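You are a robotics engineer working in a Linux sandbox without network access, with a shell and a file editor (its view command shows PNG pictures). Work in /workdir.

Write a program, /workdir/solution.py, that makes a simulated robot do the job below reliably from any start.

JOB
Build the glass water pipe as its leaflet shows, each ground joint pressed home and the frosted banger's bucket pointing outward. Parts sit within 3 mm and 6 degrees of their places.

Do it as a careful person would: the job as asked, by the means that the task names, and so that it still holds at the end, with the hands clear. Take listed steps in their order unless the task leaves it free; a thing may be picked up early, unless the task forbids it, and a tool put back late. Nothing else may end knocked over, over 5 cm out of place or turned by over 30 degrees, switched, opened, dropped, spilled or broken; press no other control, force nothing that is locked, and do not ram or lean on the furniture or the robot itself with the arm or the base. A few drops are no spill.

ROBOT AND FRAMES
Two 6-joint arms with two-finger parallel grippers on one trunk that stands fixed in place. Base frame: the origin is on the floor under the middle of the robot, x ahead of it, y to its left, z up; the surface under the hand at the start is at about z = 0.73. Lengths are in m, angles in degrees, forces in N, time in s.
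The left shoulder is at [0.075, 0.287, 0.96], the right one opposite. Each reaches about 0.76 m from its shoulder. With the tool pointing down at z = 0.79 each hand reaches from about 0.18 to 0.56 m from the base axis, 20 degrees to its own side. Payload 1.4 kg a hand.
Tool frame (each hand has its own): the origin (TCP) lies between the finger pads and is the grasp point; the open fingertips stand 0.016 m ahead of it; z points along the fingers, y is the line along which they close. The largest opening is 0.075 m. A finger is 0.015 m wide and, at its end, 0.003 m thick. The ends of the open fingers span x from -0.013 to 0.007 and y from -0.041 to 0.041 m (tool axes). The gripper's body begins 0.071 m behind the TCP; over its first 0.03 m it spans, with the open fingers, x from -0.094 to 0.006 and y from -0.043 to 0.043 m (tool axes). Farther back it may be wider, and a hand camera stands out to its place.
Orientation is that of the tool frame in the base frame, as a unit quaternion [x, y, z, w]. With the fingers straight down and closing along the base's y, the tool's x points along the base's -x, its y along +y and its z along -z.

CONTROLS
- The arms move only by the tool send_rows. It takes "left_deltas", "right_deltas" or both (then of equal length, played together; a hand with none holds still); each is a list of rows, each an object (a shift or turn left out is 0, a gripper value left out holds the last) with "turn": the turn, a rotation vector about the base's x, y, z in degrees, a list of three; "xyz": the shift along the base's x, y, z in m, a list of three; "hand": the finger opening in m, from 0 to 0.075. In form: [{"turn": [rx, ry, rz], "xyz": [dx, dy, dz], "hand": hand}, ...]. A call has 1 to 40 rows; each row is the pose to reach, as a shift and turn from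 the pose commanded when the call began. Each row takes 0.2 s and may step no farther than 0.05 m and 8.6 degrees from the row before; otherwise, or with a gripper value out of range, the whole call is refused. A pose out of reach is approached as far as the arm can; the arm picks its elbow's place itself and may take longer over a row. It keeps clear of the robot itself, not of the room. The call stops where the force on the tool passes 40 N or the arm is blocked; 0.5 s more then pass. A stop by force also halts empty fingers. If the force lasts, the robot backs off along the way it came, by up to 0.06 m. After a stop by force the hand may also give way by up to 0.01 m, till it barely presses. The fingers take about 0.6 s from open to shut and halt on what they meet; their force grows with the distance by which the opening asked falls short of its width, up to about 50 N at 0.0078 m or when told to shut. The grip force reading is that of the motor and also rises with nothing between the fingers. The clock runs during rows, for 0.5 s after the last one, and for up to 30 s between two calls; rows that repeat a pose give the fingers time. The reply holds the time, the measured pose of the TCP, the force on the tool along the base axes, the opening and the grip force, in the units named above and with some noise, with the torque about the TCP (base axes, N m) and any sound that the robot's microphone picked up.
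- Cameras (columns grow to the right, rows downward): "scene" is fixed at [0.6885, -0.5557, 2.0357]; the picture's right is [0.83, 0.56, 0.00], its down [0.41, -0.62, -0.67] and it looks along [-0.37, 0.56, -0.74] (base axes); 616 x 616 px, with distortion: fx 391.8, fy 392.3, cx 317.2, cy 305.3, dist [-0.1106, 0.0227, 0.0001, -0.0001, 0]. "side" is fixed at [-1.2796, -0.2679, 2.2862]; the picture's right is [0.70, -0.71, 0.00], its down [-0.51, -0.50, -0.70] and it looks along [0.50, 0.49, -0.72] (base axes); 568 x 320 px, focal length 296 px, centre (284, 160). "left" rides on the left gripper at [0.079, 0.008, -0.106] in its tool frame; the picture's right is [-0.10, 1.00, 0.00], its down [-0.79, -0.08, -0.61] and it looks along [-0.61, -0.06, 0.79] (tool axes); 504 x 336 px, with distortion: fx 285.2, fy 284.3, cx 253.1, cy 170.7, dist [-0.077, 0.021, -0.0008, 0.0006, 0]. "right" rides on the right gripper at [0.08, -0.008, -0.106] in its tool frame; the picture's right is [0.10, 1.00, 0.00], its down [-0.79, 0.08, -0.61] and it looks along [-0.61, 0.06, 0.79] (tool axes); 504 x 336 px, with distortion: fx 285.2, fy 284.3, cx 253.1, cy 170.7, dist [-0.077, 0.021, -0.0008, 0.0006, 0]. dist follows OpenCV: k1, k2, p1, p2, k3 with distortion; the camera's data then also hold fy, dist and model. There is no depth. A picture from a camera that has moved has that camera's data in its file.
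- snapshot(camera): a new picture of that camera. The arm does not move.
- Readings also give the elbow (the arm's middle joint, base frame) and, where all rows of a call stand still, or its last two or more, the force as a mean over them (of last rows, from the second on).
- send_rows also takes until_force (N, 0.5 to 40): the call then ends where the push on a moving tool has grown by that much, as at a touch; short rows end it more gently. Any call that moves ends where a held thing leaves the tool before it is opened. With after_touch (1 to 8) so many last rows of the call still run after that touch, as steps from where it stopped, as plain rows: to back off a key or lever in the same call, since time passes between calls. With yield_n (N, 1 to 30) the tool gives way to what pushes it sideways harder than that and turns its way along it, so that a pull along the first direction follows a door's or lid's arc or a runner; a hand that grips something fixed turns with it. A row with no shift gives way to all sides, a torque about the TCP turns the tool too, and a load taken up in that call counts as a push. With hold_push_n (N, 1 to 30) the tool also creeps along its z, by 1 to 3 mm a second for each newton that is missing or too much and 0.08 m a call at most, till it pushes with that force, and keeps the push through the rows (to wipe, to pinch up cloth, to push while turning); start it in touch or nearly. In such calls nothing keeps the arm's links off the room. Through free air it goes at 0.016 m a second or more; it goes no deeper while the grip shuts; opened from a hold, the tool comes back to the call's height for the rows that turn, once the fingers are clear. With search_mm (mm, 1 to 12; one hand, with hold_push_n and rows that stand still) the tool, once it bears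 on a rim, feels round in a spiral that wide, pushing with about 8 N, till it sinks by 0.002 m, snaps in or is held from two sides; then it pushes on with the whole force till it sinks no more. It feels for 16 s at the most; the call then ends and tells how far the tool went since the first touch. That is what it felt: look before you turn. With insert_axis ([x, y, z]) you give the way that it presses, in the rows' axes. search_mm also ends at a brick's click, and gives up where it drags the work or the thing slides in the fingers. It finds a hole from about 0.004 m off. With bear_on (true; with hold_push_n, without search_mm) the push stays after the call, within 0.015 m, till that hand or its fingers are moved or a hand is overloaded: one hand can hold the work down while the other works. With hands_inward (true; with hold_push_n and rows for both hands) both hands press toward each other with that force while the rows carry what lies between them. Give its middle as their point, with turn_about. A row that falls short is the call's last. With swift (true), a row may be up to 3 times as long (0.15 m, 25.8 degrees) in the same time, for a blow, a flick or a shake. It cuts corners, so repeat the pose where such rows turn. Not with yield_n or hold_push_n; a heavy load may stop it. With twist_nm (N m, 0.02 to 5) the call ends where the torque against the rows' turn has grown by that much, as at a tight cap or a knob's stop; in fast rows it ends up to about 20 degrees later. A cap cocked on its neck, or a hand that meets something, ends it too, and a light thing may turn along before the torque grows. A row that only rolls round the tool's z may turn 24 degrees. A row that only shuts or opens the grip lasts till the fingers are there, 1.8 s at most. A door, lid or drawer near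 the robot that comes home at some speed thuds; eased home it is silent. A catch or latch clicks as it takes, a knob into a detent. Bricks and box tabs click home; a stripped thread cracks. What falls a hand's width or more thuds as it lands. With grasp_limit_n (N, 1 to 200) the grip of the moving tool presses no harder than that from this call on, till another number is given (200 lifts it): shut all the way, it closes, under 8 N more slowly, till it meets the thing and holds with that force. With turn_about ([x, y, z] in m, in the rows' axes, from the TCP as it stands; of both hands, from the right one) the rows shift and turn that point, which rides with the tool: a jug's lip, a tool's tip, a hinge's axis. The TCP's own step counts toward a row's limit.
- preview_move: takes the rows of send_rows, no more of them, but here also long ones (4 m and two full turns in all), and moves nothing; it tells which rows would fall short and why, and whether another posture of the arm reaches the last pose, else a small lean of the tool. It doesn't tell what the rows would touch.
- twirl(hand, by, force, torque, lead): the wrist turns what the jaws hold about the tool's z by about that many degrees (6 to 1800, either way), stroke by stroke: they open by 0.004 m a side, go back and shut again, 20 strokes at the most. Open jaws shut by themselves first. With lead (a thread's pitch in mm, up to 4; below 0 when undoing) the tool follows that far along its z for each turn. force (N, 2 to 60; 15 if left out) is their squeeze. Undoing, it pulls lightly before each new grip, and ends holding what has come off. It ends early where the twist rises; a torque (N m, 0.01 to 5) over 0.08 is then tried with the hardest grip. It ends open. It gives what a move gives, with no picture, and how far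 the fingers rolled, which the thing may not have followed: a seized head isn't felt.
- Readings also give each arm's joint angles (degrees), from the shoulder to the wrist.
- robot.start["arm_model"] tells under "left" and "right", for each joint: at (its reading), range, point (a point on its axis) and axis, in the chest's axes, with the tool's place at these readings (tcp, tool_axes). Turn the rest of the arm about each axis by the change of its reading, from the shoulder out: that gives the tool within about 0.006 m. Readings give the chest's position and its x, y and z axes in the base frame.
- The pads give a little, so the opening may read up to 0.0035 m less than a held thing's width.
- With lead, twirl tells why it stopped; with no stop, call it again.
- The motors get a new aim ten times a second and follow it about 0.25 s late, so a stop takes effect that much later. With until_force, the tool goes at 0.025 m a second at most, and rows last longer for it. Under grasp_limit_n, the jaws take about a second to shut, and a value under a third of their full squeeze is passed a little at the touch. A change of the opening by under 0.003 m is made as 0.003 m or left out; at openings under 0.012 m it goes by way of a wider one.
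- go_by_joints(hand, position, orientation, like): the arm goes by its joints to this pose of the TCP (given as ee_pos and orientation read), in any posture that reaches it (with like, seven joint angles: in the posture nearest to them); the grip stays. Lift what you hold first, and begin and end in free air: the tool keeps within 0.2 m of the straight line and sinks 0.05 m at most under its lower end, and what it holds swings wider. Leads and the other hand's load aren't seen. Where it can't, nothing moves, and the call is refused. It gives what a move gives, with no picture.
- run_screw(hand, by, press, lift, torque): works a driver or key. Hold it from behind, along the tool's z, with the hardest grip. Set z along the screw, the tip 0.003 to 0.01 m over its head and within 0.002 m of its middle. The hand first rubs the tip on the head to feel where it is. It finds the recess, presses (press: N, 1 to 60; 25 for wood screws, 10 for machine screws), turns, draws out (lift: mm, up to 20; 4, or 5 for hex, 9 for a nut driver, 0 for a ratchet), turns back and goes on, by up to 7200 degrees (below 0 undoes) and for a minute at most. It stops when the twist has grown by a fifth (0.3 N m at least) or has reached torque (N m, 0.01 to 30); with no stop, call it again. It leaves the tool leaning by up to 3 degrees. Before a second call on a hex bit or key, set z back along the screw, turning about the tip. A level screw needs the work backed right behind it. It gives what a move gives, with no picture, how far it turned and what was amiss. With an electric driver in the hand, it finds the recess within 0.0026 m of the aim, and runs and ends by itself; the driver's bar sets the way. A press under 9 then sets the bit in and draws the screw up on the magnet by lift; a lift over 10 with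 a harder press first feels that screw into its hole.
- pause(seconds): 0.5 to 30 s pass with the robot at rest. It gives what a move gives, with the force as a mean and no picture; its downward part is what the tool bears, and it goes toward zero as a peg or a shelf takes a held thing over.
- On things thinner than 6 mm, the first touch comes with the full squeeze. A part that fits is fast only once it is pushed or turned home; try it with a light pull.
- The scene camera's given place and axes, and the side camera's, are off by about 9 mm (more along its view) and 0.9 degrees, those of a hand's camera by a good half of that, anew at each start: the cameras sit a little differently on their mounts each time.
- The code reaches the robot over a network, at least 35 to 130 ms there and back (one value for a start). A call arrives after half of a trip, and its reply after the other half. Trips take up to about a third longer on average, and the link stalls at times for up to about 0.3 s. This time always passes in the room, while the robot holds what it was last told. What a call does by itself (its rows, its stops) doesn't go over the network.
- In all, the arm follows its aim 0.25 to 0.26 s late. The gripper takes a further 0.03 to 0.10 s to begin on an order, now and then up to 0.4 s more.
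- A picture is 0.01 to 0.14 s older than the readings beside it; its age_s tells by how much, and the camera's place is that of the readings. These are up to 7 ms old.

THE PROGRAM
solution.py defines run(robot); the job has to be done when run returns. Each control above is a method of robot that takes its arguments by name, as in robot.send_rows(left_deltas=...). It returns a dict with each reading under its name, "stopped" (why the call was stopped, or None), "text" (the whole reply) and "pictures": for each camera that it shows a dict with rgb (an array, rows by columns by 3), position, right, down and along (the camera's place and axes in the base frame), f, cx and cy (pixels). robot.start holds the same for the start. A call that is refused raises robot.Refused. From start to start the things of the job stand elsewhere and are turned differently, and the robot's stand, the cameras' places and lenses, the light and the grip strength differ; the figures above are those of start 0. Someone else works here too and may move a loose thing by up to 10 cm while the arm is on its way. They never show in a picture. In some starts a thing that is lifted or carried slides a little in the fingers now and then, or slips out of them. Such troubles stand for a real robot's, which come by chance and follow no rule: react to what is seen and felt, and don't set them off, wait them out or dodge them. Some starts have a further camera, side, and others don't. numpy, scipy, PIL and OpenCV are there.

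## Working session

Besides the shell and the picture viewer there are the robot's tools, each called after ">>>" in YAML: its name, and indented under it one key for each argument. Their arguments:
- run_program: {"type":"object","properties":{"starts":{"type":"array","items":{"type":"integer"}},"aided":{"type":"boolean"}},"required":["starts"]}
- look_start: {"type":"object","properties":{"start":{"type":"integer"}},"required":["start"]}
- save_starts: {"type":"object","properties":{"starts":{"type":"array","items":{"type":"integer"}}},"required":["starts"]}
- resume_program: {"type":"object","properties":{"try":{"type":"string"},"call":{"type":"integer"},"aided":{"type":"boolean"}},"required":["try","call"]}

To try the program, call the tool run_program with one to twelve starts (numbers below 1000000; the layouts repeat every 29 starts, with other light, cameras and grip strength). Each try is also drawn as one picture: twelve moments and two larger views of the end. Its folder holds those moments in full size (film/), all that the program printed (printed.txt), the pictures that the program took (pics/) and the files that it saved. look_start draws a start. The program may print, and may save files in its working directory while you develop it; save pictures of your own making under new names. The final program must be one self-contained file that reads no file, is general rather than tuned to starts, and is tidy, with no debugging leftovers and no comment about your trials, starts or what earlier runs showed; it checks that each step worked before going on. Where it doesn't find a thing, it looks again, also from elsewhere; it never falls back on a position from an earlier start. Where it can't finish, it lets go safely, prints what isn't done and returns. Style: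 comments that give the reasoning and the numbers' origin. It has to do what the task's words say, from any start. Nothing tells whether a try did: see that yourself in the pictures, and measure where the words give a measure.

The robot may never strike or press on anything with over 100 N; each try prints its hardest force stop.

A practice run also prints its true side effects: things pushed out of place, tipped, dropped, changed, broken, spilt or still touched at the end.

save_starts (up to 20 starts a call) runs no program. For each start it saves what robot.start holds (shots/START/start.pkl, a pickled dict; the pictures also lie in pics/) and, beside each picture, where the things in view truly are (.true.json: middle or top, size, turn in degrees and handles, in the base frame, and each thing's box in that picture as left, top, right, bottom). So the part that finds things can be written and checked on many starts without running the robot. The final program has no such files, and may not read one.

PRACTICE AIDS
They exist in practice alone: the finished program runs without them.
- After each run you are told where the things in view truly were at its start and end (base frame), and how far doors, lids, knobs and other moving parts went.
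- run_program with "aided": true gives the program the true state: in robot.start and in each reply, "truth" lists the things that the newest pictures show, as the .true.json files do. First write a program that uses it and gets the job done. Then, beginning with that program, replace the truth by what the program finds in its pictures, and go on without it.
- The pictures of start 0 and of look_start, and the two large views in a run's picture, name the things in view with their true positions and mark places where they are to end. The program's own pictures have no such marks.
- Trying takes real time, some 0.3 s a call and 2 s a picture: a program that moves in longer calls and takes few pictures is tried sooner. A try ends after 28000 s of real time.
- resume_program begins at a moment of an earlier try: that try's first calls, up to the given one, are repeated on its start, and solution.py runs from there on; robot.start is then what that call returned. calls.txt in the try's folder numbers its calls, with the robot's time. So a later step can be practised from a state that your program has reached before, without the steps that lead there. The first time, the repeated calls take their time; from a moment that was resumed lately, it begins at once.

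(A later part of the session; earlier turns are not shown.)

View /tmp/a.png

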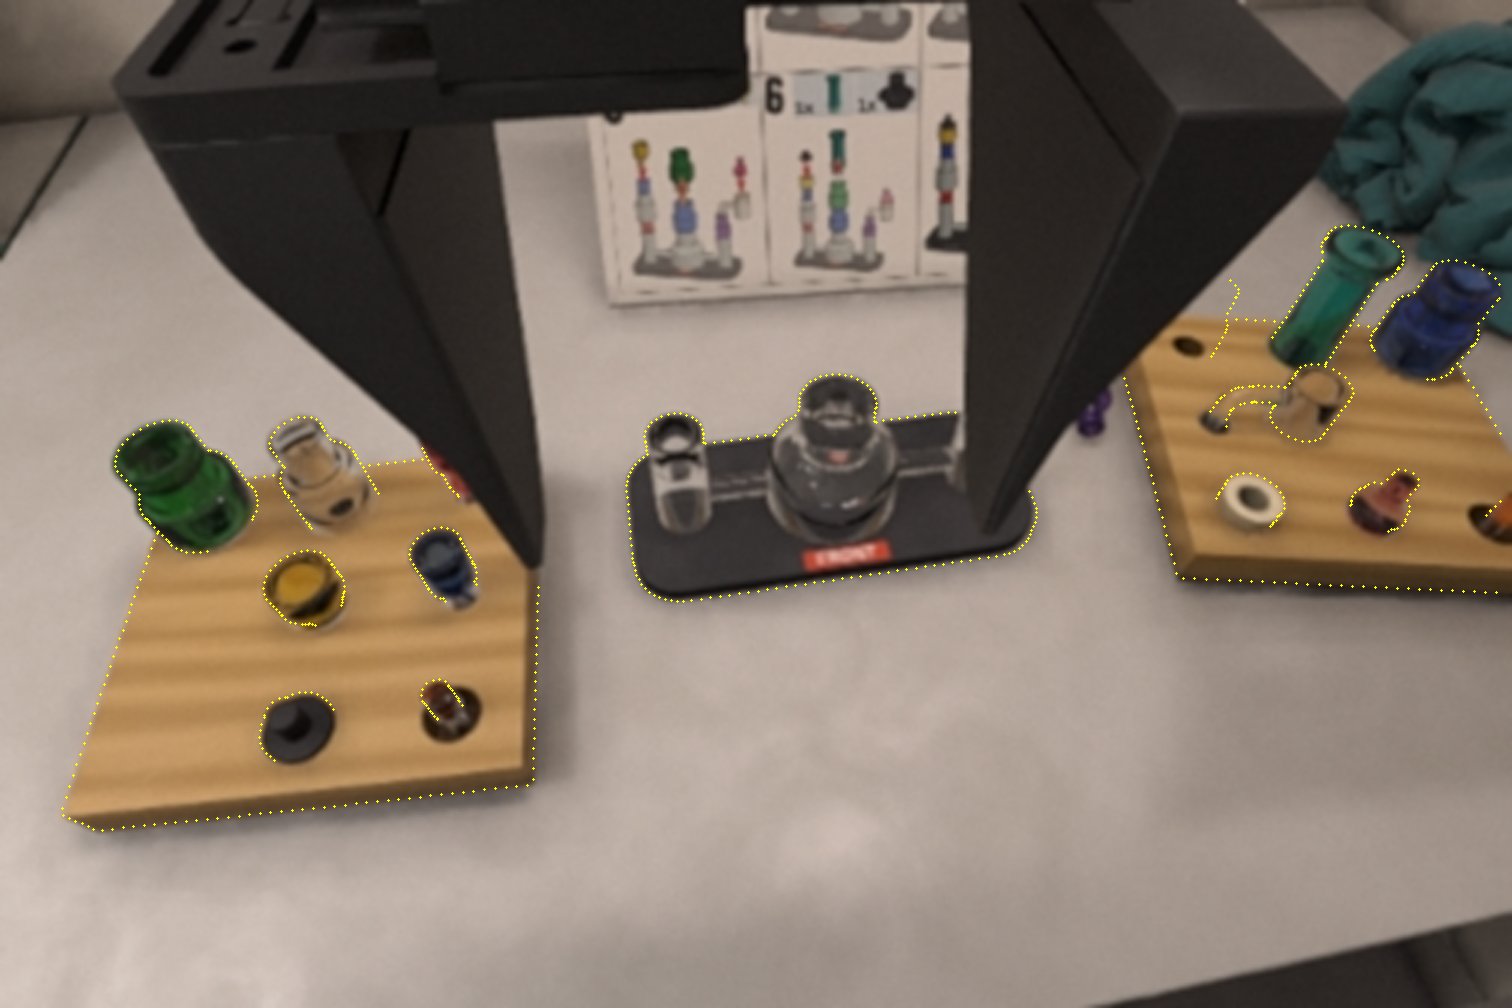

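```bash
cd /workdir; ls; wc -l src/*.py classic.py devrec.py e5.py; cat src/00_head.py src/10_math.py src/20_kin.py
```

```text
classic.py
devlib.py
devrec.py
e1.py
e2.py
e3.py
e4.py
e5.py
fing.pkl
geo0.py
kin.py
kin0.py
mk.sh
mont.py
pics
runs
s10.pkl
shots
show_truth.py
solution.py
src
start0
t1.py
t2.py
t3.py
t4.py
t5.py
t6.py
t7.py
    6 src/00_head.py
   95 src/10_math.py
   57 src/20_kin.py
  125 src/30_solids.py
   47 src/40_kit.py
  309 src/50_world.py
   84 src/60_motion.py
   21 classic.py
   29 devrec.py
   56 e5.py
  829 total
"""Builds the stacking glass water pipe."""
import cv2
import numpy as np
from scipy.spatial import ConvexHull
from scipy.spatial.transform import Rotation

# ----------------------------------------------------------------------------- rigid motions

UP = np.array([0.0, 0.0, 1.0])
MM = 1e-3
DEG = np.pi / 180


def unit(v):
    return v / (np.linalg.norm(v, axis=-1, keepdims=True) + 1e-12)


def skew(v):
    return np.array([[0, -v[2], v[1]], [v[2], 0, -v[0]], [-v[1], v[0], 0]])


def turn(rotvec):
    """Rotation matrix of a rotation vector in radians."""
    angle = np.linalg.norm(rotvec)
    k = skew(np.asarray(rotvec) / max(angle, 1e-12))
    return np.eye(3) + np.sin(angle) * k + (1 - np.cos(angle)) * k @ k


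def rotvec_of(matrix):
    return Rotation.from_matrix(matrix).as_rotvec()


def frame(place=(0, 0, 0), axes=None):
    pose = np.eye(4)
    pose[:3, 3] = place
    if axes is not None:
        pose[:3, :3] = axes
    return pose


def upright(place, yaw=0.0):
    return frame(place, turn(UP * yaw))


def shifted(pose, by):
    return frame(pose[:3, 3] + by, pose[:3, :3])


def inverse(pose):
    return frame(-pose[:3, :3].T @ pose[:3, 3], pose[:3, :3].T)


def carry(pose, points):
    return np.asarray(points) @ pose[:3, :3].T + pose[:3, 3]


def nudge(step):
    """The small motion with this shift and rotation vector."""
    return frame(step[:3], turn(step[3:]))


def adjoint(pose):
    """Maps a small motion in a frame's own axes to the same motion about the world's origin."""
    out = np.zeros((6, 6))
    out[:3, :3] = out[3:, 3:] = pose[:3, :3]
    out[:3, 3:] = skew(pose[:3, 3]) @ pose[:3, :3]
    return out


def blend(a, b, share):
    """The pose that lies this share of the straight way from a to b."""
    return frame(a[:3, 3] + share * (b - a)[:3, 3], turn(share * rotvec_of(b[:3, :3] @ a[:3, :3].T)) @ a[:3, :3])


def apart(a, b):
    """Distance and angle between two poses."""
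    cosine = (np.trace(a[:3, :3].T @ b[:3, :3]) - 1) / 2
    return np.linalg.norm((a - b)[:3, 3]), np.arccos(np.clip(cosine, -1, 1))


def swing(a, b):
    """The shortest rotation that takes direction a to direction b."""
    axis = np.cross(a, b)
    if np.linalg.norm(axis) < 1e-9:
        axis = np.cross(a, [0.36, 0.48, 0.8]) * 1e-9
    return turn(unit(axis * 1e6) * np.arctan2(np.linalg.norm(axis), a @ b))


def heading(v):
    return np.arctan2(v[1], v[0])


def wrapped(angle):
    return (angle + np.pi) % (2 * np.pi) - np.pi


def tool_axes(yaw, pitch):
    """Fingers closing level, pointing along this heading, pitched this far forward of straight down."""
    return turn(UP * yaw) @ turn([0, np.pi - pitch, 0])


# ----------------------------------------------------------------------------- the arms

# Joint ranges and link lengths are those of robot.start["arm_model"], turned back to zero angles.
JOINT_LOW = np.array([-148, -88, 2, -88, 2, -118]) * DEG
JOINT_HIGH = np.array([173, 118, 175, 88, 178, 118]) * DEG
ELBOW_STRAIGHT = np.arctan2(0.06, 0.245)
UPPER_ARM, FOREARM, WRIST_LINK, TOOL_LENGTH, TOOL_OFFSET = 0.264, np.hypot(0.06, 0.245), 0.074, 0.1663, 0.044
SHOULDER_Z = 0.96


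def forward(side, q):
    """Tool pose, and a point on each joint's axis with its direction. side is 1 (left) or -1 (right)."""
    points = np.array([[0.06, 0.3 * side, 0], [0.08, 0.3 * side, 0], [0.08, 0.3 * side, 0.264],
                       [0.02, 0.3 * side, 0.509], [0.02, 0.3 * side, 0.583], [0.02, 0.2647 * side, 0.583]])
    axes = np.array([[0, 0, -side], [0, 1, 0], [0, 1, 0], [0, 1, 0], [-side, 0, 0], [0, 1, 0]], float)
    moved = frame((0, 0, SHOULDER_Z))
    for j in range(6):
        points[j], axes[j] = carry(moved, points[j]), moved[:3, :3] @ axes[j]
        about = turn(axes[j] * q[j])
        moved = frame(points[j] - about @ points[j], about) @ moved
    tool = frame((0.064, 0.1337 * side, 0.583), [[1, 0, 0], [0, 0, -side], [0, side, 0]])
    return moved @ tool, points, axes


def joints_for(side, pose):
    """Joint angles, elbow up, for a tool pose; out of reach the elbow comes out overstretched."""
    x, z = pose[:3, 0], pose[:3, 2]
    wrist = pose[:3, 3] - TOOL_OFFSET * x - TOOL_LENGTH * z - (0.06, 0.3 * side, SHOULDER_Z)
    yaw = heading(wrist)
    out, across = np.array([np.cos(yaw), np.sin(yaw), 0]), np.array([-np.sin(yaw), np.cos(yaw), 0])
    lean = np.arctan2(z @ out, z[2]) % (2 * np.pi)
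    reach, rise = wrist @ out - WRIST_LINK * np.sin(lean) - 0.02, wrist[2] - WRIST_LINK * np.cos(lean)
    cosine = (reach ** 2 + rise ** 2 - UPPER_ARM ** 2 - FOREARM ** 2) / (2 * UPPER_ARM * FOREARM)
    bend = np.arccos(max(cosine, -1)) if cosine <= 1 else 1 - cosine
    q2 = np.arctan2(reach, rise) - np.arctan2(FOREARM * np.sin(bend), UPPER_ARM + FOREARM * np.cos(bend))
    q3 = bend + ELBOW_STRAIGHT
    hinge = np.cos(lean) * out - np.sin(lean) * UP
    roll = np.arctan2(x @ skew(z) @ hinge, hinge @ x)
    return np.array([-side * yaw, q2, q3, lean - q2 - q3, np.arccos(np.clip(-side * z @ across, -1, 1)), -side * roll])


def reach_margin(side, pose):
    """How far, as an angle, the nearest joint is from its stop. The elbow counts half from straight,
    where a few degrees give next to no further reach."""
    q = joints_for(side, pose)
    return min((q - JOINT_LOW).min(), (JOINT_HIGH - q).min(), (q[2] - ELBOW_STRAIGHT) / 2 - 5 * DEG)


def gravity_torques(tool, points, axes):
    """Rough torque of the arm's own weight on each joint; only its course over the postures matters."""
    middles = [(points[1] + points[2]) / 2, (points[2] + points[3]) / 2, points[4], points[5],
               carry(tool, (-0.04, 0, -0.1))]
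    masses = np.array([1.3, 1.0, 0.45, 0.4, 0.7])
    moments = [masses[max(j - 1, 0):] @ (middles[max(j - 1, 0):] - points[j]) for j in range(6)]
    return 9.81 * (np.cross(moments, -UP) * axes).sum(1)
```

```bash
cd /workdir; cat src/30_solids.py src/40_kit.py
```

```text
# ----------------------------------------------------------------------------- solids
# Each solid can give its outline as seen from a place, the distance along rays to it and the
# clearance of points from it. All three work in the solid's own frame.

class Lathe:
    """Solid of revolution about z, from (height, radius) pairs in mm."""

    def __init__(self, look, profile, pose=None):
        self.look, self.pose = look, frame() if pose is None else pose
        self.z, self.r = (np.array(profile, float) * MM).T
        sloped = np.flatnonzero(np.diff(self.z) > 1e-6)
        self.z0, self.z1, self.r0 = self.z[sloped], self.z[sloped + 1], self.r[sloped]
        self.slope = (self.r[sloped + 1] - self.r0) / (self.z1 - self.z0)
        self.middle = UP * (self.z[0] + self.z[-1]) / 2
        self.radius = np.hypot(self.z - self.middle[2], self.r).max()

    def outline(self, eye, spacing):
        """Points that may lie on the outline, with the outline's direction and an outward direction."""
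        cosine = (self.r0 + self.slope * (eye[2] - self.z0)) / max(np.hypot(*eye[:2]), 1e-9)
        rows = []
        for z0, z1, r0, slope, c in zip(self.z0, self.z1, self.r0, self.slope, cosine):
            count = int(round(np.hypot(1, slope) * (z1 - z0) / spacing))
            for sign in (-1, 1) if abs(c) < 1 and count else ():
                dz = (np.arange(count) + 0.5) / count * (z1 - z0)
                rows.append(np.broadcast_arrays(z0 + dz, r0 + slope * dz, heading(eye) + sign * np.arccos(c), slope, 0))
        for z, r in zip(self.z, self.r):
            count = max(int(2 * np.pi * r / spacing), 6)
            rows.append(np.broadcast_arrays(z, r, (np.arange(count) + 0.5) * 2 * np.pi / count, 0, 1))
        z, r, angle, slope, is_rim = np.concatenate(rows, 1)
        c, s = np.cos(angle), np.sin(angle)
        along = np.where(is_rim[:, None] > 0, np.c_[-s, c, 0 * c], np.c_[slope * c, slope * s, 1 + 0 * c])
        points = np.c_[r * c, r * s, z]
        # A rim seen edge on has no outside of its own, so outward also means away from the middle.
        return points, along, np.c_[c, s, is_rim * np.sign(z - self.middle[2]) * 0.02]

    def hit(self, eye, rays):
        dz = np.where(abs(rays[:, 2:]) < 1e-9, 1e-9, rays[:, 2:])
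        ta, tb = (self.z0 - eye[2]) / dz, (self.z1 - eye[2]) / dz
        enter, leave = np.minimum(ta, tb), np.maximum(ta, tb)
        r_eye, r_rate = self.r0 + self.slope * (eye[2] - self.z0), self.slope * dz
        a = (rays[:, :2] ** 2).sum(1)[:, None] - r_rate ** 2
        b = (rays[:, :2] @ eye[:2])[:, None] - r_eye * r_rate
        c = eye[:2] @ eye[:2] - r_eye ** 2
        square = b * b - a * c
        wall = (-b - np.sqrt(np.maximum(square, 0))) / np.where(abs(a) < 1e-12, 1e-12, a)
        t = np.where((a * enter + 2 * b) * enter + c < 0, enter,
                     np.where((square > 0) & (wall > enter) & (wall < leave), wall, np.inf))
        return np.where(t > 0, t, np.inf).min(1)

    def clearance(self, points):
        z = points[:, 2:]
        nearest = np.clip(z, self.z0, self.z1)
        beside = np.hypot(points[:, :1], points[:, 1:2]) - self.r0 - self.slope * (nearest - self.z0)
        return np.where(z == nearest, beside, np.hypot(np.maximum(beside, 0), z - nearest)).min(1)


class Block:
    """Convex hull of corner points in mm."""

    def __init__(self, look, corners, pose=None):
        self.look, self.pose = look, frame() if pose is None else pose
        self.corners = np.array(corners, float) * MM
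        hull = ConvexHull(self.corners)
        self.planes = np.unique(hull.equations.round(7), axis=0)
        self.middle = (self.corners.min(0) + self.corners.max(0)) / 2
        self.radius = np.linalg.norm(self.corners - self.middle, axis=1).max()
        edges = [(np.delete(hull.simplices[f], k), hull.equations[[f, g]]) for f in range(hull.nsimplex)
                 for k, g in enumerate(hull.neighbors[f]) if f < g]
        self.ends = self.corners[np.array([edge[0] for edge in edges])]
        self.faces = np.array([edge[1] for edge in edges])

    def outline(self, eye, spacing):
        facing = self.faces @ np.append(eye, 1) > 0
        edges = np.flatnonzero(facing[:, 0] != facing[:, 1])
        along = self.ends[edges, 1] - self.ends[edges, 0]
        counts = np.ceil(np.linalg.norm(along, axis=1) / spacing).astype(int)
        which = np.repeat(np.arange(len(edges)), counts)
        share = (np.arange(len(which)) - (np.cumsum(counts) - counts)[which] + 0.5) / counts[which]
        points = self.ends[edges[which], 0] + share[:, None] * along[which]
        return points, unit(along[which]), self.faces[edges[which], :, :3].sum(1)

    def hit(self, eye, rays):
        rate = rays @ self.planes[:, :3].T
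        t = -(self.planes @ np.append(eye, 1)) / np.where(abs(rate) < 1e-12, 1e-12, rate)
        enter, leave = np.where(rate < 0, t, -np.inf).max(1), np.where(rate >= 0, t, np.inf).min(1)
        return np.where((enter < leave) & (enter > 0), enter, np.inf)

    def clearance(self, points):
        return (points @ self.planes[:, :3].T + self.planes[:, 3]).max(1)


def box(look, xs, ys, zs):
    return Block(look, [(x, y, z) for x in xs for y in ys for z in zs])


def rod(look, start, end, radius):
    start, end = np.array(start, float), np.array(end, float)
    length = np.linalg.norm(end - start)
    return Lathe(look, [(0, radius), (length, radius)], frame(start * MM, swing(UP, (end - start) / length)))


def first_hit(solids, pose, eye, rays):
    """Distance along each unit ray from eye to these solids, which stand at pose."""
    nearest = np.full(len(rays), np.inf)
    for solid in solids:
        back = inverse(pose @ solid.pose)
        origin, local = carry(back, eye), rays @ back[:3, :3].T
        toward = solid.middle - origin
        near = np.flatnonzero(toward @ toward - np.maximum(local @ toward, 0) ** 2 < solid.radius ** 2)
        if len(near):
            nearest[near] = np.minimum(nearest[near], solid.hit(origin, local[near]))
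    return nearest


def clearance_from(solids, pose, points, enough=0.06):
    """Distance of each point from these solids, not counted beyond enough."""
    nearest = np.full(len(points), enough)
    for solid in solids:
        place = pose @ solid.pose
        near = np.flatnonzero(((points - carry(place, solid.middle)) ** 2).sum(1) < (solid.radius + enough) ** 2)
        if len(near):
            nearest[near] = np.minimum(nearest[near], solid.clearance(carry(inverse(place), points[near])))
    return nearest


# ----------------------------------------------------------------------------- the kit

TABLE_Z = 0.73
(BACKGROUND, ROBOT, BAMBOO, PLATE, CLEAR, RED, BLUE, GREEN, TEAL, PURPLE, AMBER, YELLOW, PINK, BLACK, IVORY,
 LEAFLET) = range(16)
RACK_TOP = 29 * MM
RACK = [box(BAMBOO, (-90, 90), (-100, 100), (4, 29))]
BASE = [Block(PLATE, [(sx * (23 + 25 * np.cos(a)), sy * (85 + 25 * np.sin(a)), z) for sx in (-1, 1) for sy in (-1, 1)
                      for a in np.linspace(0, np.pi / 2, 7) for z in (0, 10.7)]),
        Lathe(CLEAR, [(11, 34), (44, 34), (54, 26), (58, 18.5), (85, 18.5)]),
        Lathe(CLEAR, [(11, 14), (76, 14)], frame((0, 0.08, 0))),
        Lathe(CLEAR, [(11, 14), (76, 14)], frame((0, -0.08, 0))),
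        rod(CLEAR, (0, 33, 26), (0, 67, 26), 6), rod(CLEAR, (0, -33, 26), (0, -67, 26), 6)]
CHAMBER = [(0, 13), (21, 14), (21, 19), (27, 24), (51, 24), (51, 18.5), (81, 18.5)]
DIFFUSER = [(0, 12), (4, 12), (4, 4), (27, 4), (27, 6), (47, 6)]
SHAPES = {
    "long downstem": [Lathe(RED, [(0, 6), (35, 6), (35, 8), (56, 8.7), (56, 11.7), (81, 11.7)])],
    "small ash catcher": [Lathe(CLEAR, [(0, 6.5), (21, 7.2), (21, 19), (53, 19), (53, 12.5), (79, 12.5)])],
    "short downstem": [Lathe(BLUE, [(0, 6), (19, 6), (19, 8), (40, 8.7), (40, 11.7), (65, 11.7)])],
    "round bowl": [Lathe(YELLOW, [(0, 6.5), (21, 7.2), (21, 9), (34, 15.7), (49, 15.7)])],
    "bowl lid": [Lathe(BLACK, [(0, 10), (8, 10), (8, 16), (12, 16), (12, 6.7), (27, 6.7)])],
    "first diffuser": [Lathe(AMBER, DIFFUSER)],
    "second diffuser": [Lathe(AMBER, DIFFUSER)],
    "blue chamber": [Lathe(BLUE, CHAMBER)],
    "green chamber": [Lathe(GREEN, CHAMBER)],
    "straight mouthpiece": [Lathe(TEAL, [(0, 13), (21, 14), (21, 17), (84, 15), (93, 20), (99, 20)])],
    "reclaim catcher": [Lathe(PURPLE, [(0, 6.5), (21, 7.2), (21, 14.7), (43, 14.7), (43, 11), (67, 11)])],
    "frosted banger": [Lathe(CLEAR, [(0, 6.2), (21, 7), (21, 4.5), (36, 4.5)]),
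                       rod(CLEAR, (0, 0, 36), (0, -5, 43), 4.5), rod(CLEAR, (0, -5, 43), (0, -12, 45), 4.5),
                       rod(CLEAR, (0, -12, 45), (0, -34, 45), 4.5),
                       Lathe(CLEAR, [(25, 15), (55, 15)], frame((0, -0.046, 0)))],
    "banger liner": [Lathe(IVORY, [(0, 10), (25, 10), (25, 15), (37, 15)])],
    "bubble cap": [Lathe(PINK, [(0, 7), (8, 7), (8, 11), (15, 13.5), (22, 11.5), (27, 6), (40, 6)])],
}
# rack (1 left, -1 right), row, column, height of the foot
SLOTS = {"long downstem": (1, 1, -1, 4), "small ash catcher": (1, 1, 0, 8), "green chamber": (1, 1, 1, 8),
         "short downstem": (1, 0, -1, 4), "round bowl": (1, 0, 0, 8), "first diffuser": (1, -1, -1, 4),
         "bowl lid": (1, -1, 0, 21), "reclaim catcher": (-1, 1, 1, 8), "straight mouthpiece": (-1, 1, 0, 8),
         "blue chamber": (-1, 1, -1, 8), "frosted banger": (-1, 0, 1, 8), "banger liner": (-1, -1, 1, 4),
         "bubble cap": (-1, -1, 0, 21), "second diffuser": (-1, -1, -1, 4)}


def slot_pose(name):
    _, row, column, foot = SLOTS[name]
    return frame((0.062 * row, 0.068 * column, foot * MM))
```

```bash
cd /workdir; cat src/50_world.py
```

```text
# ----------------------------------------------------------------------------- the gripper

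# Camera in the tool's frame as the robot reports it: shift and rotation vector.
MOUNT = {1: (0.0794, 0.0077, -0.107, -0.4967, -0.5474, 1.6014), -1: (0.0797, -0.0077, -0.106, -0.5333, -0.484, 1.4153)}
# Edges of the left gripper's fingers that its camera sees against the background, triangulated
# from pictures at several openings: finger (sign of y), outward direction, corners in mm with y
# counted from that finger's face. The right gripper is the mirror image.
FINGER_EDGES = [
    (-1, (0, -1, 0), [(8.2, -1.7, 9.7), (8.2, -5.2, -10.5), (8.3, -6.1, -15.9), (8.5, -17.2, -42.9),
                      (8.4, -23.1, -56.4), (8.2, -23.2, -63.2)]),
    (1, (0, 1, 0), [(8.0, 2.2, 9.9), (8.1, 5.2, -7.8), (7.7, 6.8, -14.8), (6.6, 22.0, -48.5), (6.6, 23.0, -53.1),
                    (6.2, 23.4, -66.1)]),
    (-1, (0, 1, 0), [(5.5, -0.3, 14.9), (-6.4, -0.1, 13.9)]),
    (1, (0, -1, 0), [(6.7, 0.1, 14.1), (-6.1, 0.2, 15.2)]),
    (-1, (0, 1, 0), [(-8.9, -0.1, 9.8), (-17.4, -0.1, 0.2), (-30.1, -0.9, -13.9), (-46.8, -2.0, -32.3),
                     (-53.2, -2.4, -39.9)]),
    (1, (0, -1, 0), [(-9.4, 0.1, 9.9), (-17.4, 0.0, 0.1), (-29.5, 0.8, -13.3), (-43.3, 1.8, -28.3)]),
    (1, (0, 0, 1), [(8.3, -29.4, -65.9), (8.2, -13.3, -65.8)])]
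# Cross-sections of a finger in mm: place along z, x of its far edge, thickness.
FINGER_SECTIONS = [(14.5, -6.5, 1.4), (-14, -30, 6), (-52, -63, 22.5), (-71, -90, 23.3)]
FINGER = [[(x, y, z) for z, far, thick in pair for x, y in ((8, 0), (8, thick), (far, 0), (far, thick * 0.8))]
          for pair in zip(FINGER_SECTIONS, FINGER_SECTIONS[1:])]
FINGERS = {sign: [Block(ROBOT, np.array(piece) * (1, sign, 1)) for piece in FINGER] for sign in (-1, 1)}
HAND_BODY = [box(ROBOT, (-94, 7), (-43, 43), (-92, -71)), rod(ROBOT, (-44, 0, -92), (-44, 0, -200), 33)]


def hand_solids(side, opening):
    """The gripper as solids, each group with its place in the tool's frame."""
    return [(FINGERS[sign], frame((0, sign * opening / 2, 0))) for sign in (-1, 1)] + [(HAND_BODY, frame())]


def hand_spheres(side, opening):
    """The gripper with its camera as small spheres in the tool's frame: middles, radii, and which are fingertips."""
    z, far, thick = np.array(FINGER_SECTIONS[::-1]).T
    spheres = []
    for at in np.r_[15.5:-20:-5, -26:-72:-9]:
        edge = np.interp(at, z, far) - 2
        for x in np.linspace(8, edge, 2 + int((8 - edge) / 11)):
            for y in (0, np.interp(at, z, thick) + 0.5):
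                spheres += [(x, sign * (opening / 2 / MM + y), at, 0, 1) for sign in (-1, 1)]
    spheres += [(x, y, -82, 11, 0) for x in np.linspace(-84, -3, 6) for y in np.linspace(-36, 36, 5)]
    spheres += [(-44, 0, at, 36, 0) for at in (-115, -140, -166)]
    spheres += [(x, 0, -122, 7, 0) for x in (0, 20, 40, 60)] + [(85, 8 * side, -114, 20, 0)]
    spheres = np.array(spheres)
    return spheres[:, :3] * MM, spheres[:, 3] * MM, spheres[:, 4] > 0


# ----------------------------------------------------------------------------- what is where

class Body:
    """A rigid thing. Its pose is kept relative to what bears it: a rack, the part below or a hand."""

    def __init__(self, name, solids, first):
        self.name, self.solids, self.states = name, solids, slice(first, first + 6)
        self.parent, self.local = None, None

    @property
    def known(self):
        return self.local is not None and (self.parent is None or self.parent.known)

    @property
    def pose(self):
        return self.local if self.parent is None else self.parent.pose @ self.local

    def sensitivity(self, size):
        """How the body moves in the world with each of the estimated states."""
        out = np.zeros((6, size)) if self.parent is None else self.parent.sensitivity(size)
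        out[:, self.states] = adjoint(self.pose)
        return out

    def save(self):
        return self.local

    def restore(self, saved, step):
        self.local = None if saved is None else saved @ nudge(step)


class Arm:
    """An arm's readings and the errors in them: the camera's seat (6), then per joint a zero
    error (6), the give under the arm's weight (6) and the play that it happens to sit in (6)."""
    known = True
    PLAY = np.array([0.2, 0.08, 0.08, 0.15, 0.25, 0.25]) * DEG
    GIVE = np.array([0, 0.05, 0.0, 0.7, 0.7, 0]) * DEG
    SPREAD = np.r_[[5 * MM] * 3, [0.45 * DEG] * 3, [1.3 * DEG] * 6, np.array([0, 0.05, 0.08, 0.5, 0.5, 0]) * DEG, PLAY]

    def __init__(self, name, side, first):
        self.name, self.side, self.states = name, side, slice(first, first + 24)
        self.errors = np.r_[np.zeros(12), self.GIVE, np.zeros(6)]
        self.q = self.q_seen = self.read = self.reported_mount = self.opening = None

    def set_read(self, pose):
        self.read, self.q = pose, joints_for(self.side, pose)
        self.torques = gravity_torques(*forward(self.side, self.q))
        self.restore(self.errors, 0)

    def save(self):
        return self.errors

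    def restore(self, saved, step):
        self.errors = saved + step
        self.mount = nudge(np.array(MOUNT[self.side])) @ nudge(self.errors[:6])
        self.pose, self.points, self.axes = forward(self.side, self.q + self.slack(self.torques))

    def slack(self, torques):
        return self.errors[6:12] + self.errors[12:18] * torques + self.errors[18:]

    def reading_at(self, pose):
        """What the arm reads when its tool truly is at pose."""
        q = joints_for(self.side, pose)
        return forward(self.side, q - self.slack(gravity_torques(*forward(self.side, q))))[0]

    def sensitivity(self, size):
        out = np.zeros((6, size))
        joints = np.c_[np.cross(self.points, self.axes), self.axes].T
        out[:, self.states][:, 6:] = np.c_[joints, joints * self.torques, joints]
        return out

    @property
    def camera(self):
        return self.pose @ self.mount

    def camera_sensitivity(self, size):
        out = self.sensitivity(size)
        out[:, self.states][:, :6] = adjoint(self.camera)
        return out

    def finger_outline(self):
        rows = []
        for sign, outward, corners in FINGER_EDGES:
            corners = np.array(corners) * MM + (0, sign * self.opening / 2, 0)
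            for a, b in zip(corners, corners[1:]):
                count = int(np.clip(np.linalg.norm(b - a) / (2.5 * MM), 2, 8))
                rows += [np.r_[a + (k + 0.5) / count * (b - a), unit(b - a), outward] for k in range(count)]
        rows = np.array(rows) * np.tile((1, self.side, 1), 3)
        return rows[:, :3], rows[:, 3:6], rows[:, 6:]


class World:
    """All poses and the arms' errors in one Kalman filter that is fed with outlines in pictures."""

    def __init__(self):
        self.arms = {1: Arm("left", 1, 0), -1: Arm("right", -1, 24)}
        shapes = dict(SHAPES, **{"base": BASE, "left rack": RACK, "right rack": RACK})
        self.bodies = {name: Body(name, solids, 48 + 6 * k) for k, (name, solids) in enumerate(shapes.items())}
        self.base, self.racks = self.bodies["base"], {1: self.bodies["left rack"], -1: self.bodies["right rack"]}
        self.size = 48 + 6 * len(self.bodies)
        self.covariance = np.diag(np.r_[Arm.SPREAD, Arm.SPREAD, np.zeros(self.size - 48)] ** 2)
        self.nodes = list(self.arms.values()) + list(self.bodies.values())

    def known_bodies(self):
        return [body for body in self.bodies.values() if body.known]

    def put(self, body, parent, local, spread):
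        """Start afresh with this body at local, known to spread (m and rad in its own axes)."""
        body.parent, body.local = parent, local
        self.covariance[body.states] = 0
        self.covariance[:, body.states] = 0
        self.loosen(body, spread)

    def loosen(self, body, spread):
        spread = np.asarray(spread, float)
        spread = np.diag(spread) if spread.ndim == 1 else spread
        self.covariance[body.states, body.states] += spread @ spread.T

    def age(self, arm):
        """A joint that has moved by a degree or so has forgotten where in its play it sat."""
        moved = np.inf if arm.q_seen is None else abs(arm.q - arm.q_seen)
        keep, arm.q_seen = 0.97 * np.exp(-moved / (1.5 * DEG)) * np.ones(6), arm.q
        play = np.arange(arm.states.stop - 6, arm.states.stop)
        self.covariance[play] *= keep[:, None]
        self.covariance[:, play] *= keep
        self.covariance[play, play] += (1 - keep ** 2) * Arm.PLAY ** 2
        arm.restore(arm.errors * np.r_[np.ones(18), keep], 0)

    def screens(self):
        """Everything that can hide an outline, as (owner, solids, pose)."""
        out = [(body, body.solids, body.pose) for body in self.known_bodies()]
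        for arm in self.arms.values():
            out += [(arm, solids, arm.pose @ place) for solids, place in hand_solids(arm.side, arm.opening)]
        return out

    def outline(self, view, body, screens, spacing=4):
        """The visible outline of a body, a point each spacing pixels: world points, pixels, normals, looks."""
        camera, pose = view.arm.camera, body.pose
        eye, found = camera[:3, 3], []
        for solid in body.solids:
            place = pose @ solid.pose
            ahead = carry(inverse(camera) @ place, solid.middle)
            if ahead[2] + solid.radius < 0.02 or np.hypot(*ahead[:2]) - 1.6 * solid.radius > 1.2 * ahead[2]:
                continue
            step = spacing * max(np.linalg.norm(ahead), 0.08) / view.focal * (1.5 if isinstance(solid, Block) else 1)
            points, along, outward = solid.outline(carry(inverse(place), eye), step)
            found.append(np.c_[carry(place, points), along @ place[:3, :3].T, outward @ place[:3, :3].T,
                               np.full(len(points), solid.look)])
        found = np.concatenate(found + [np.zeros((0, 10))])
        pixels, normals, keep = view.normals(camera, found[:, :3], found[:, 3:6], found[:, 6:9])
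        found, pixels, normals = found[keep], pixels[keep], normals[keep]
        if len(found):
            keep = np.isinf(first_hit(body.solids, pose, eye, view.rays(camera, pixels + 0.4 * normals)))
            found, pixels, normals = found[keep], pixels[keep], normals[keep]
        if len(found):
            distance = np.tile(np.linalg.norm(found[:, :3] - eye, axis=1), 2)
            rays = view.rays(camera, np.r_[pixels + 2.5 * normals, pixels - 1.5 * normals])
            hidden = np.zeros(len(rays), bool)
            for owner, solids, place in screens:
                if owner is not body:
                    hidden |= first_hit(solids, place, eye, rays) < distance - 0.7 * MM
            keep = ~hidden.reshape(2, -1).any(0)
            found, pixels, normals = found[keep], pixels[keep], normals[keep]
        return found[:, :3], pixels, normals, found[:, 9].astype(int)

    def measure(self, view, body, screens, reach):
        """Pixel misfits of a body's outline (for an arm: its own fingers'), and how the states change them."""
        arm = view.arm
        if body is arm:
            points, along, outward = arm.finger_outline()
            pixels, normals, keep = view.normals(arm.mount, points, along, outward)
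            points, pixels, normals = carry(arm.pose, points[keep]), pixels[keep], normals[keep]
            looks = np.full(len(points), ROBOT)
        else:
            points, pixels, normals, looks = self.outline(view, body, screens)
        if len(points) < 4:
            return None
        misfit, seen = view.edges(pixels, normals, looks, reach)
        pull = view.gradients(arm.camera, points, normals)
        slopes = np.c_[pull, np.cross(points, pull)][seen]
        return misfit[seen], slopes, body.sensitivity(self.size) - arm.camera_sensitivity(self.size), len(points)

    def fit(self, sightings, reaches=(12, 6, 3), commit=True):
        """Update from (view, bodies) pairs, searching for each outline within ever fewer pixels."""
        saved = [node.save() for node in self.nodes]
        values, vectors = np.linalg.eigh(self.covariance)
        root = (vectors * np.sqrt(np.maximum(values, 0)))[:, values > 1e-14]
        step, information, quality = np.zeros(root.shape[1]), np.eye(root.shape[1]), {}
        for reach in reaches:
            screens, terms = self.screens(), {}
            for view, bodies in sightings:
                for body in bodies:
                    term = self.measure(view, body, screens, reach)
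                    if term is not None:
                        terms[view, body] = (term[0], term[1], term[2] @ root, term[3])
            start, scale = step, max(0.6, reach / 5)
            for _ in range(4):
                information, pull = np.eye(len(step)), -step
                for key, (misfit, slopes, chain, count) in terms.items():
                    left = misfit - slopes @ (chain @ (step - start))
                    # Neighbouring points share their errors: an outline counts as some 25 points at most.
                    weight = 1 / (1 + (left / scale) ** 2) ** 1.5 / (scale ** 2 * (1 + len(left) / 25))
                    information = information + chain.T @ (slopes.T @ (weight[:, None] * slopes)) @ chain
                    pull = pull + chain.T @ (slopes.T @ (weight * left))
                    quality[key] = ((abs(left) < 1.5).sum(), count)
                step = step + np.linalg.solve(information, pull)
            change = root @ step
            for node, before in zip(self.nodes, saved):
                node.restore(before, change[node.states])
        if commit:
            self.covariance = root @ np.linalg.solve(information, root.T)
        return quality, step @ step


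class Lens:
    """One picture of a hand's camera, with the way between points and pixels."""

    def __init__(self, arm, picture):
        self.arm, self.rgb = arm, picture["rgb"]
        self.focal, self.centre = picture["f"], np.array([picture["cx"], picture["cy"]])
        self.scale = np.array([picture["f"], picture.get("fy", picture["f"])])
        self.dist = np.array(picture.get("dist", np.zeros(5)), float)
        self.extent = np.array(self.rgb.shape[1::-1])

    def distort(self, flat):
        k1, k2, p1, p2, k3 = self.dist
        x, y = flat[..., 0], flat[..., 1]
        rr = np.minimum(x * x + y * y, 2.5)
        grow = 1 + rr * (k1 + rr * (k2 + rr * k3))
        return np.stack([x * grow + 2 * p1 * x * y + p2 * (rr + 2 * x * x),
                         y * grow + p1 * (rr + 2 * y * y) + 2 * p2 * x * y], -1)

    def project(self, camera, points):
        local = carry(inverse(camera), points)
        return self.distort(local[..., :2] / np.maximum(local[..., 2:], 1e-3)) * self.scale + self.centre

    def rays(self, camera, pixels):
        flat = bent = (pixels - self.centre) / self.scale
        for _ in range(4):
            flat = flat + bent - self.distort(flat)
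        return unit(np.c_[flat, np.ones(len(flat))] @ camera[:3, :3].T)

    def inside(self, pixels, border=3):
        return ((pixels > border) & (pixels < self.extent - 1 - border)).all(-1)

    def normals(self, camera, points, along, outward):
        """Pixels of outline points, their outward normals in the picture, and which are in view."""
        pixels = self.project(camera, points)
        normals = unit((self.project(camera, points + 1e-4 * along) - pixels)[:, ::-1] * (1e3, -1e3))
        normals *= np.where(((self.project(camera, points + 1e-4 * outward) - pixels) * normals).sum(1) < 0, -1, 1)[:, None]
        return pixels, normals, self.inside(pixels) & ((points - camera[:3, 3]) @ camera[:3, 2] > 0.02)

    def gradients(self, camera, points, normals):
        """Pixels that each point's picture moves along its normal for each metre that it moves."""
        moved = self.project(camera, points[:, None] + 1e-5 * np.eye(3)) - self.project(camera, points)[:, None]
        return (moved * normals[:, None]).sum(2) / 1e-5


def sample(image, pixels):
    pixels = np.asarray(pixels, np.float32)
    return cv2.remap(image, pixels[..., 0], pixels[..., 1], cv2.INTER_LINEAR, borderMode=cv2.BORDER_REPLICATE)
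```

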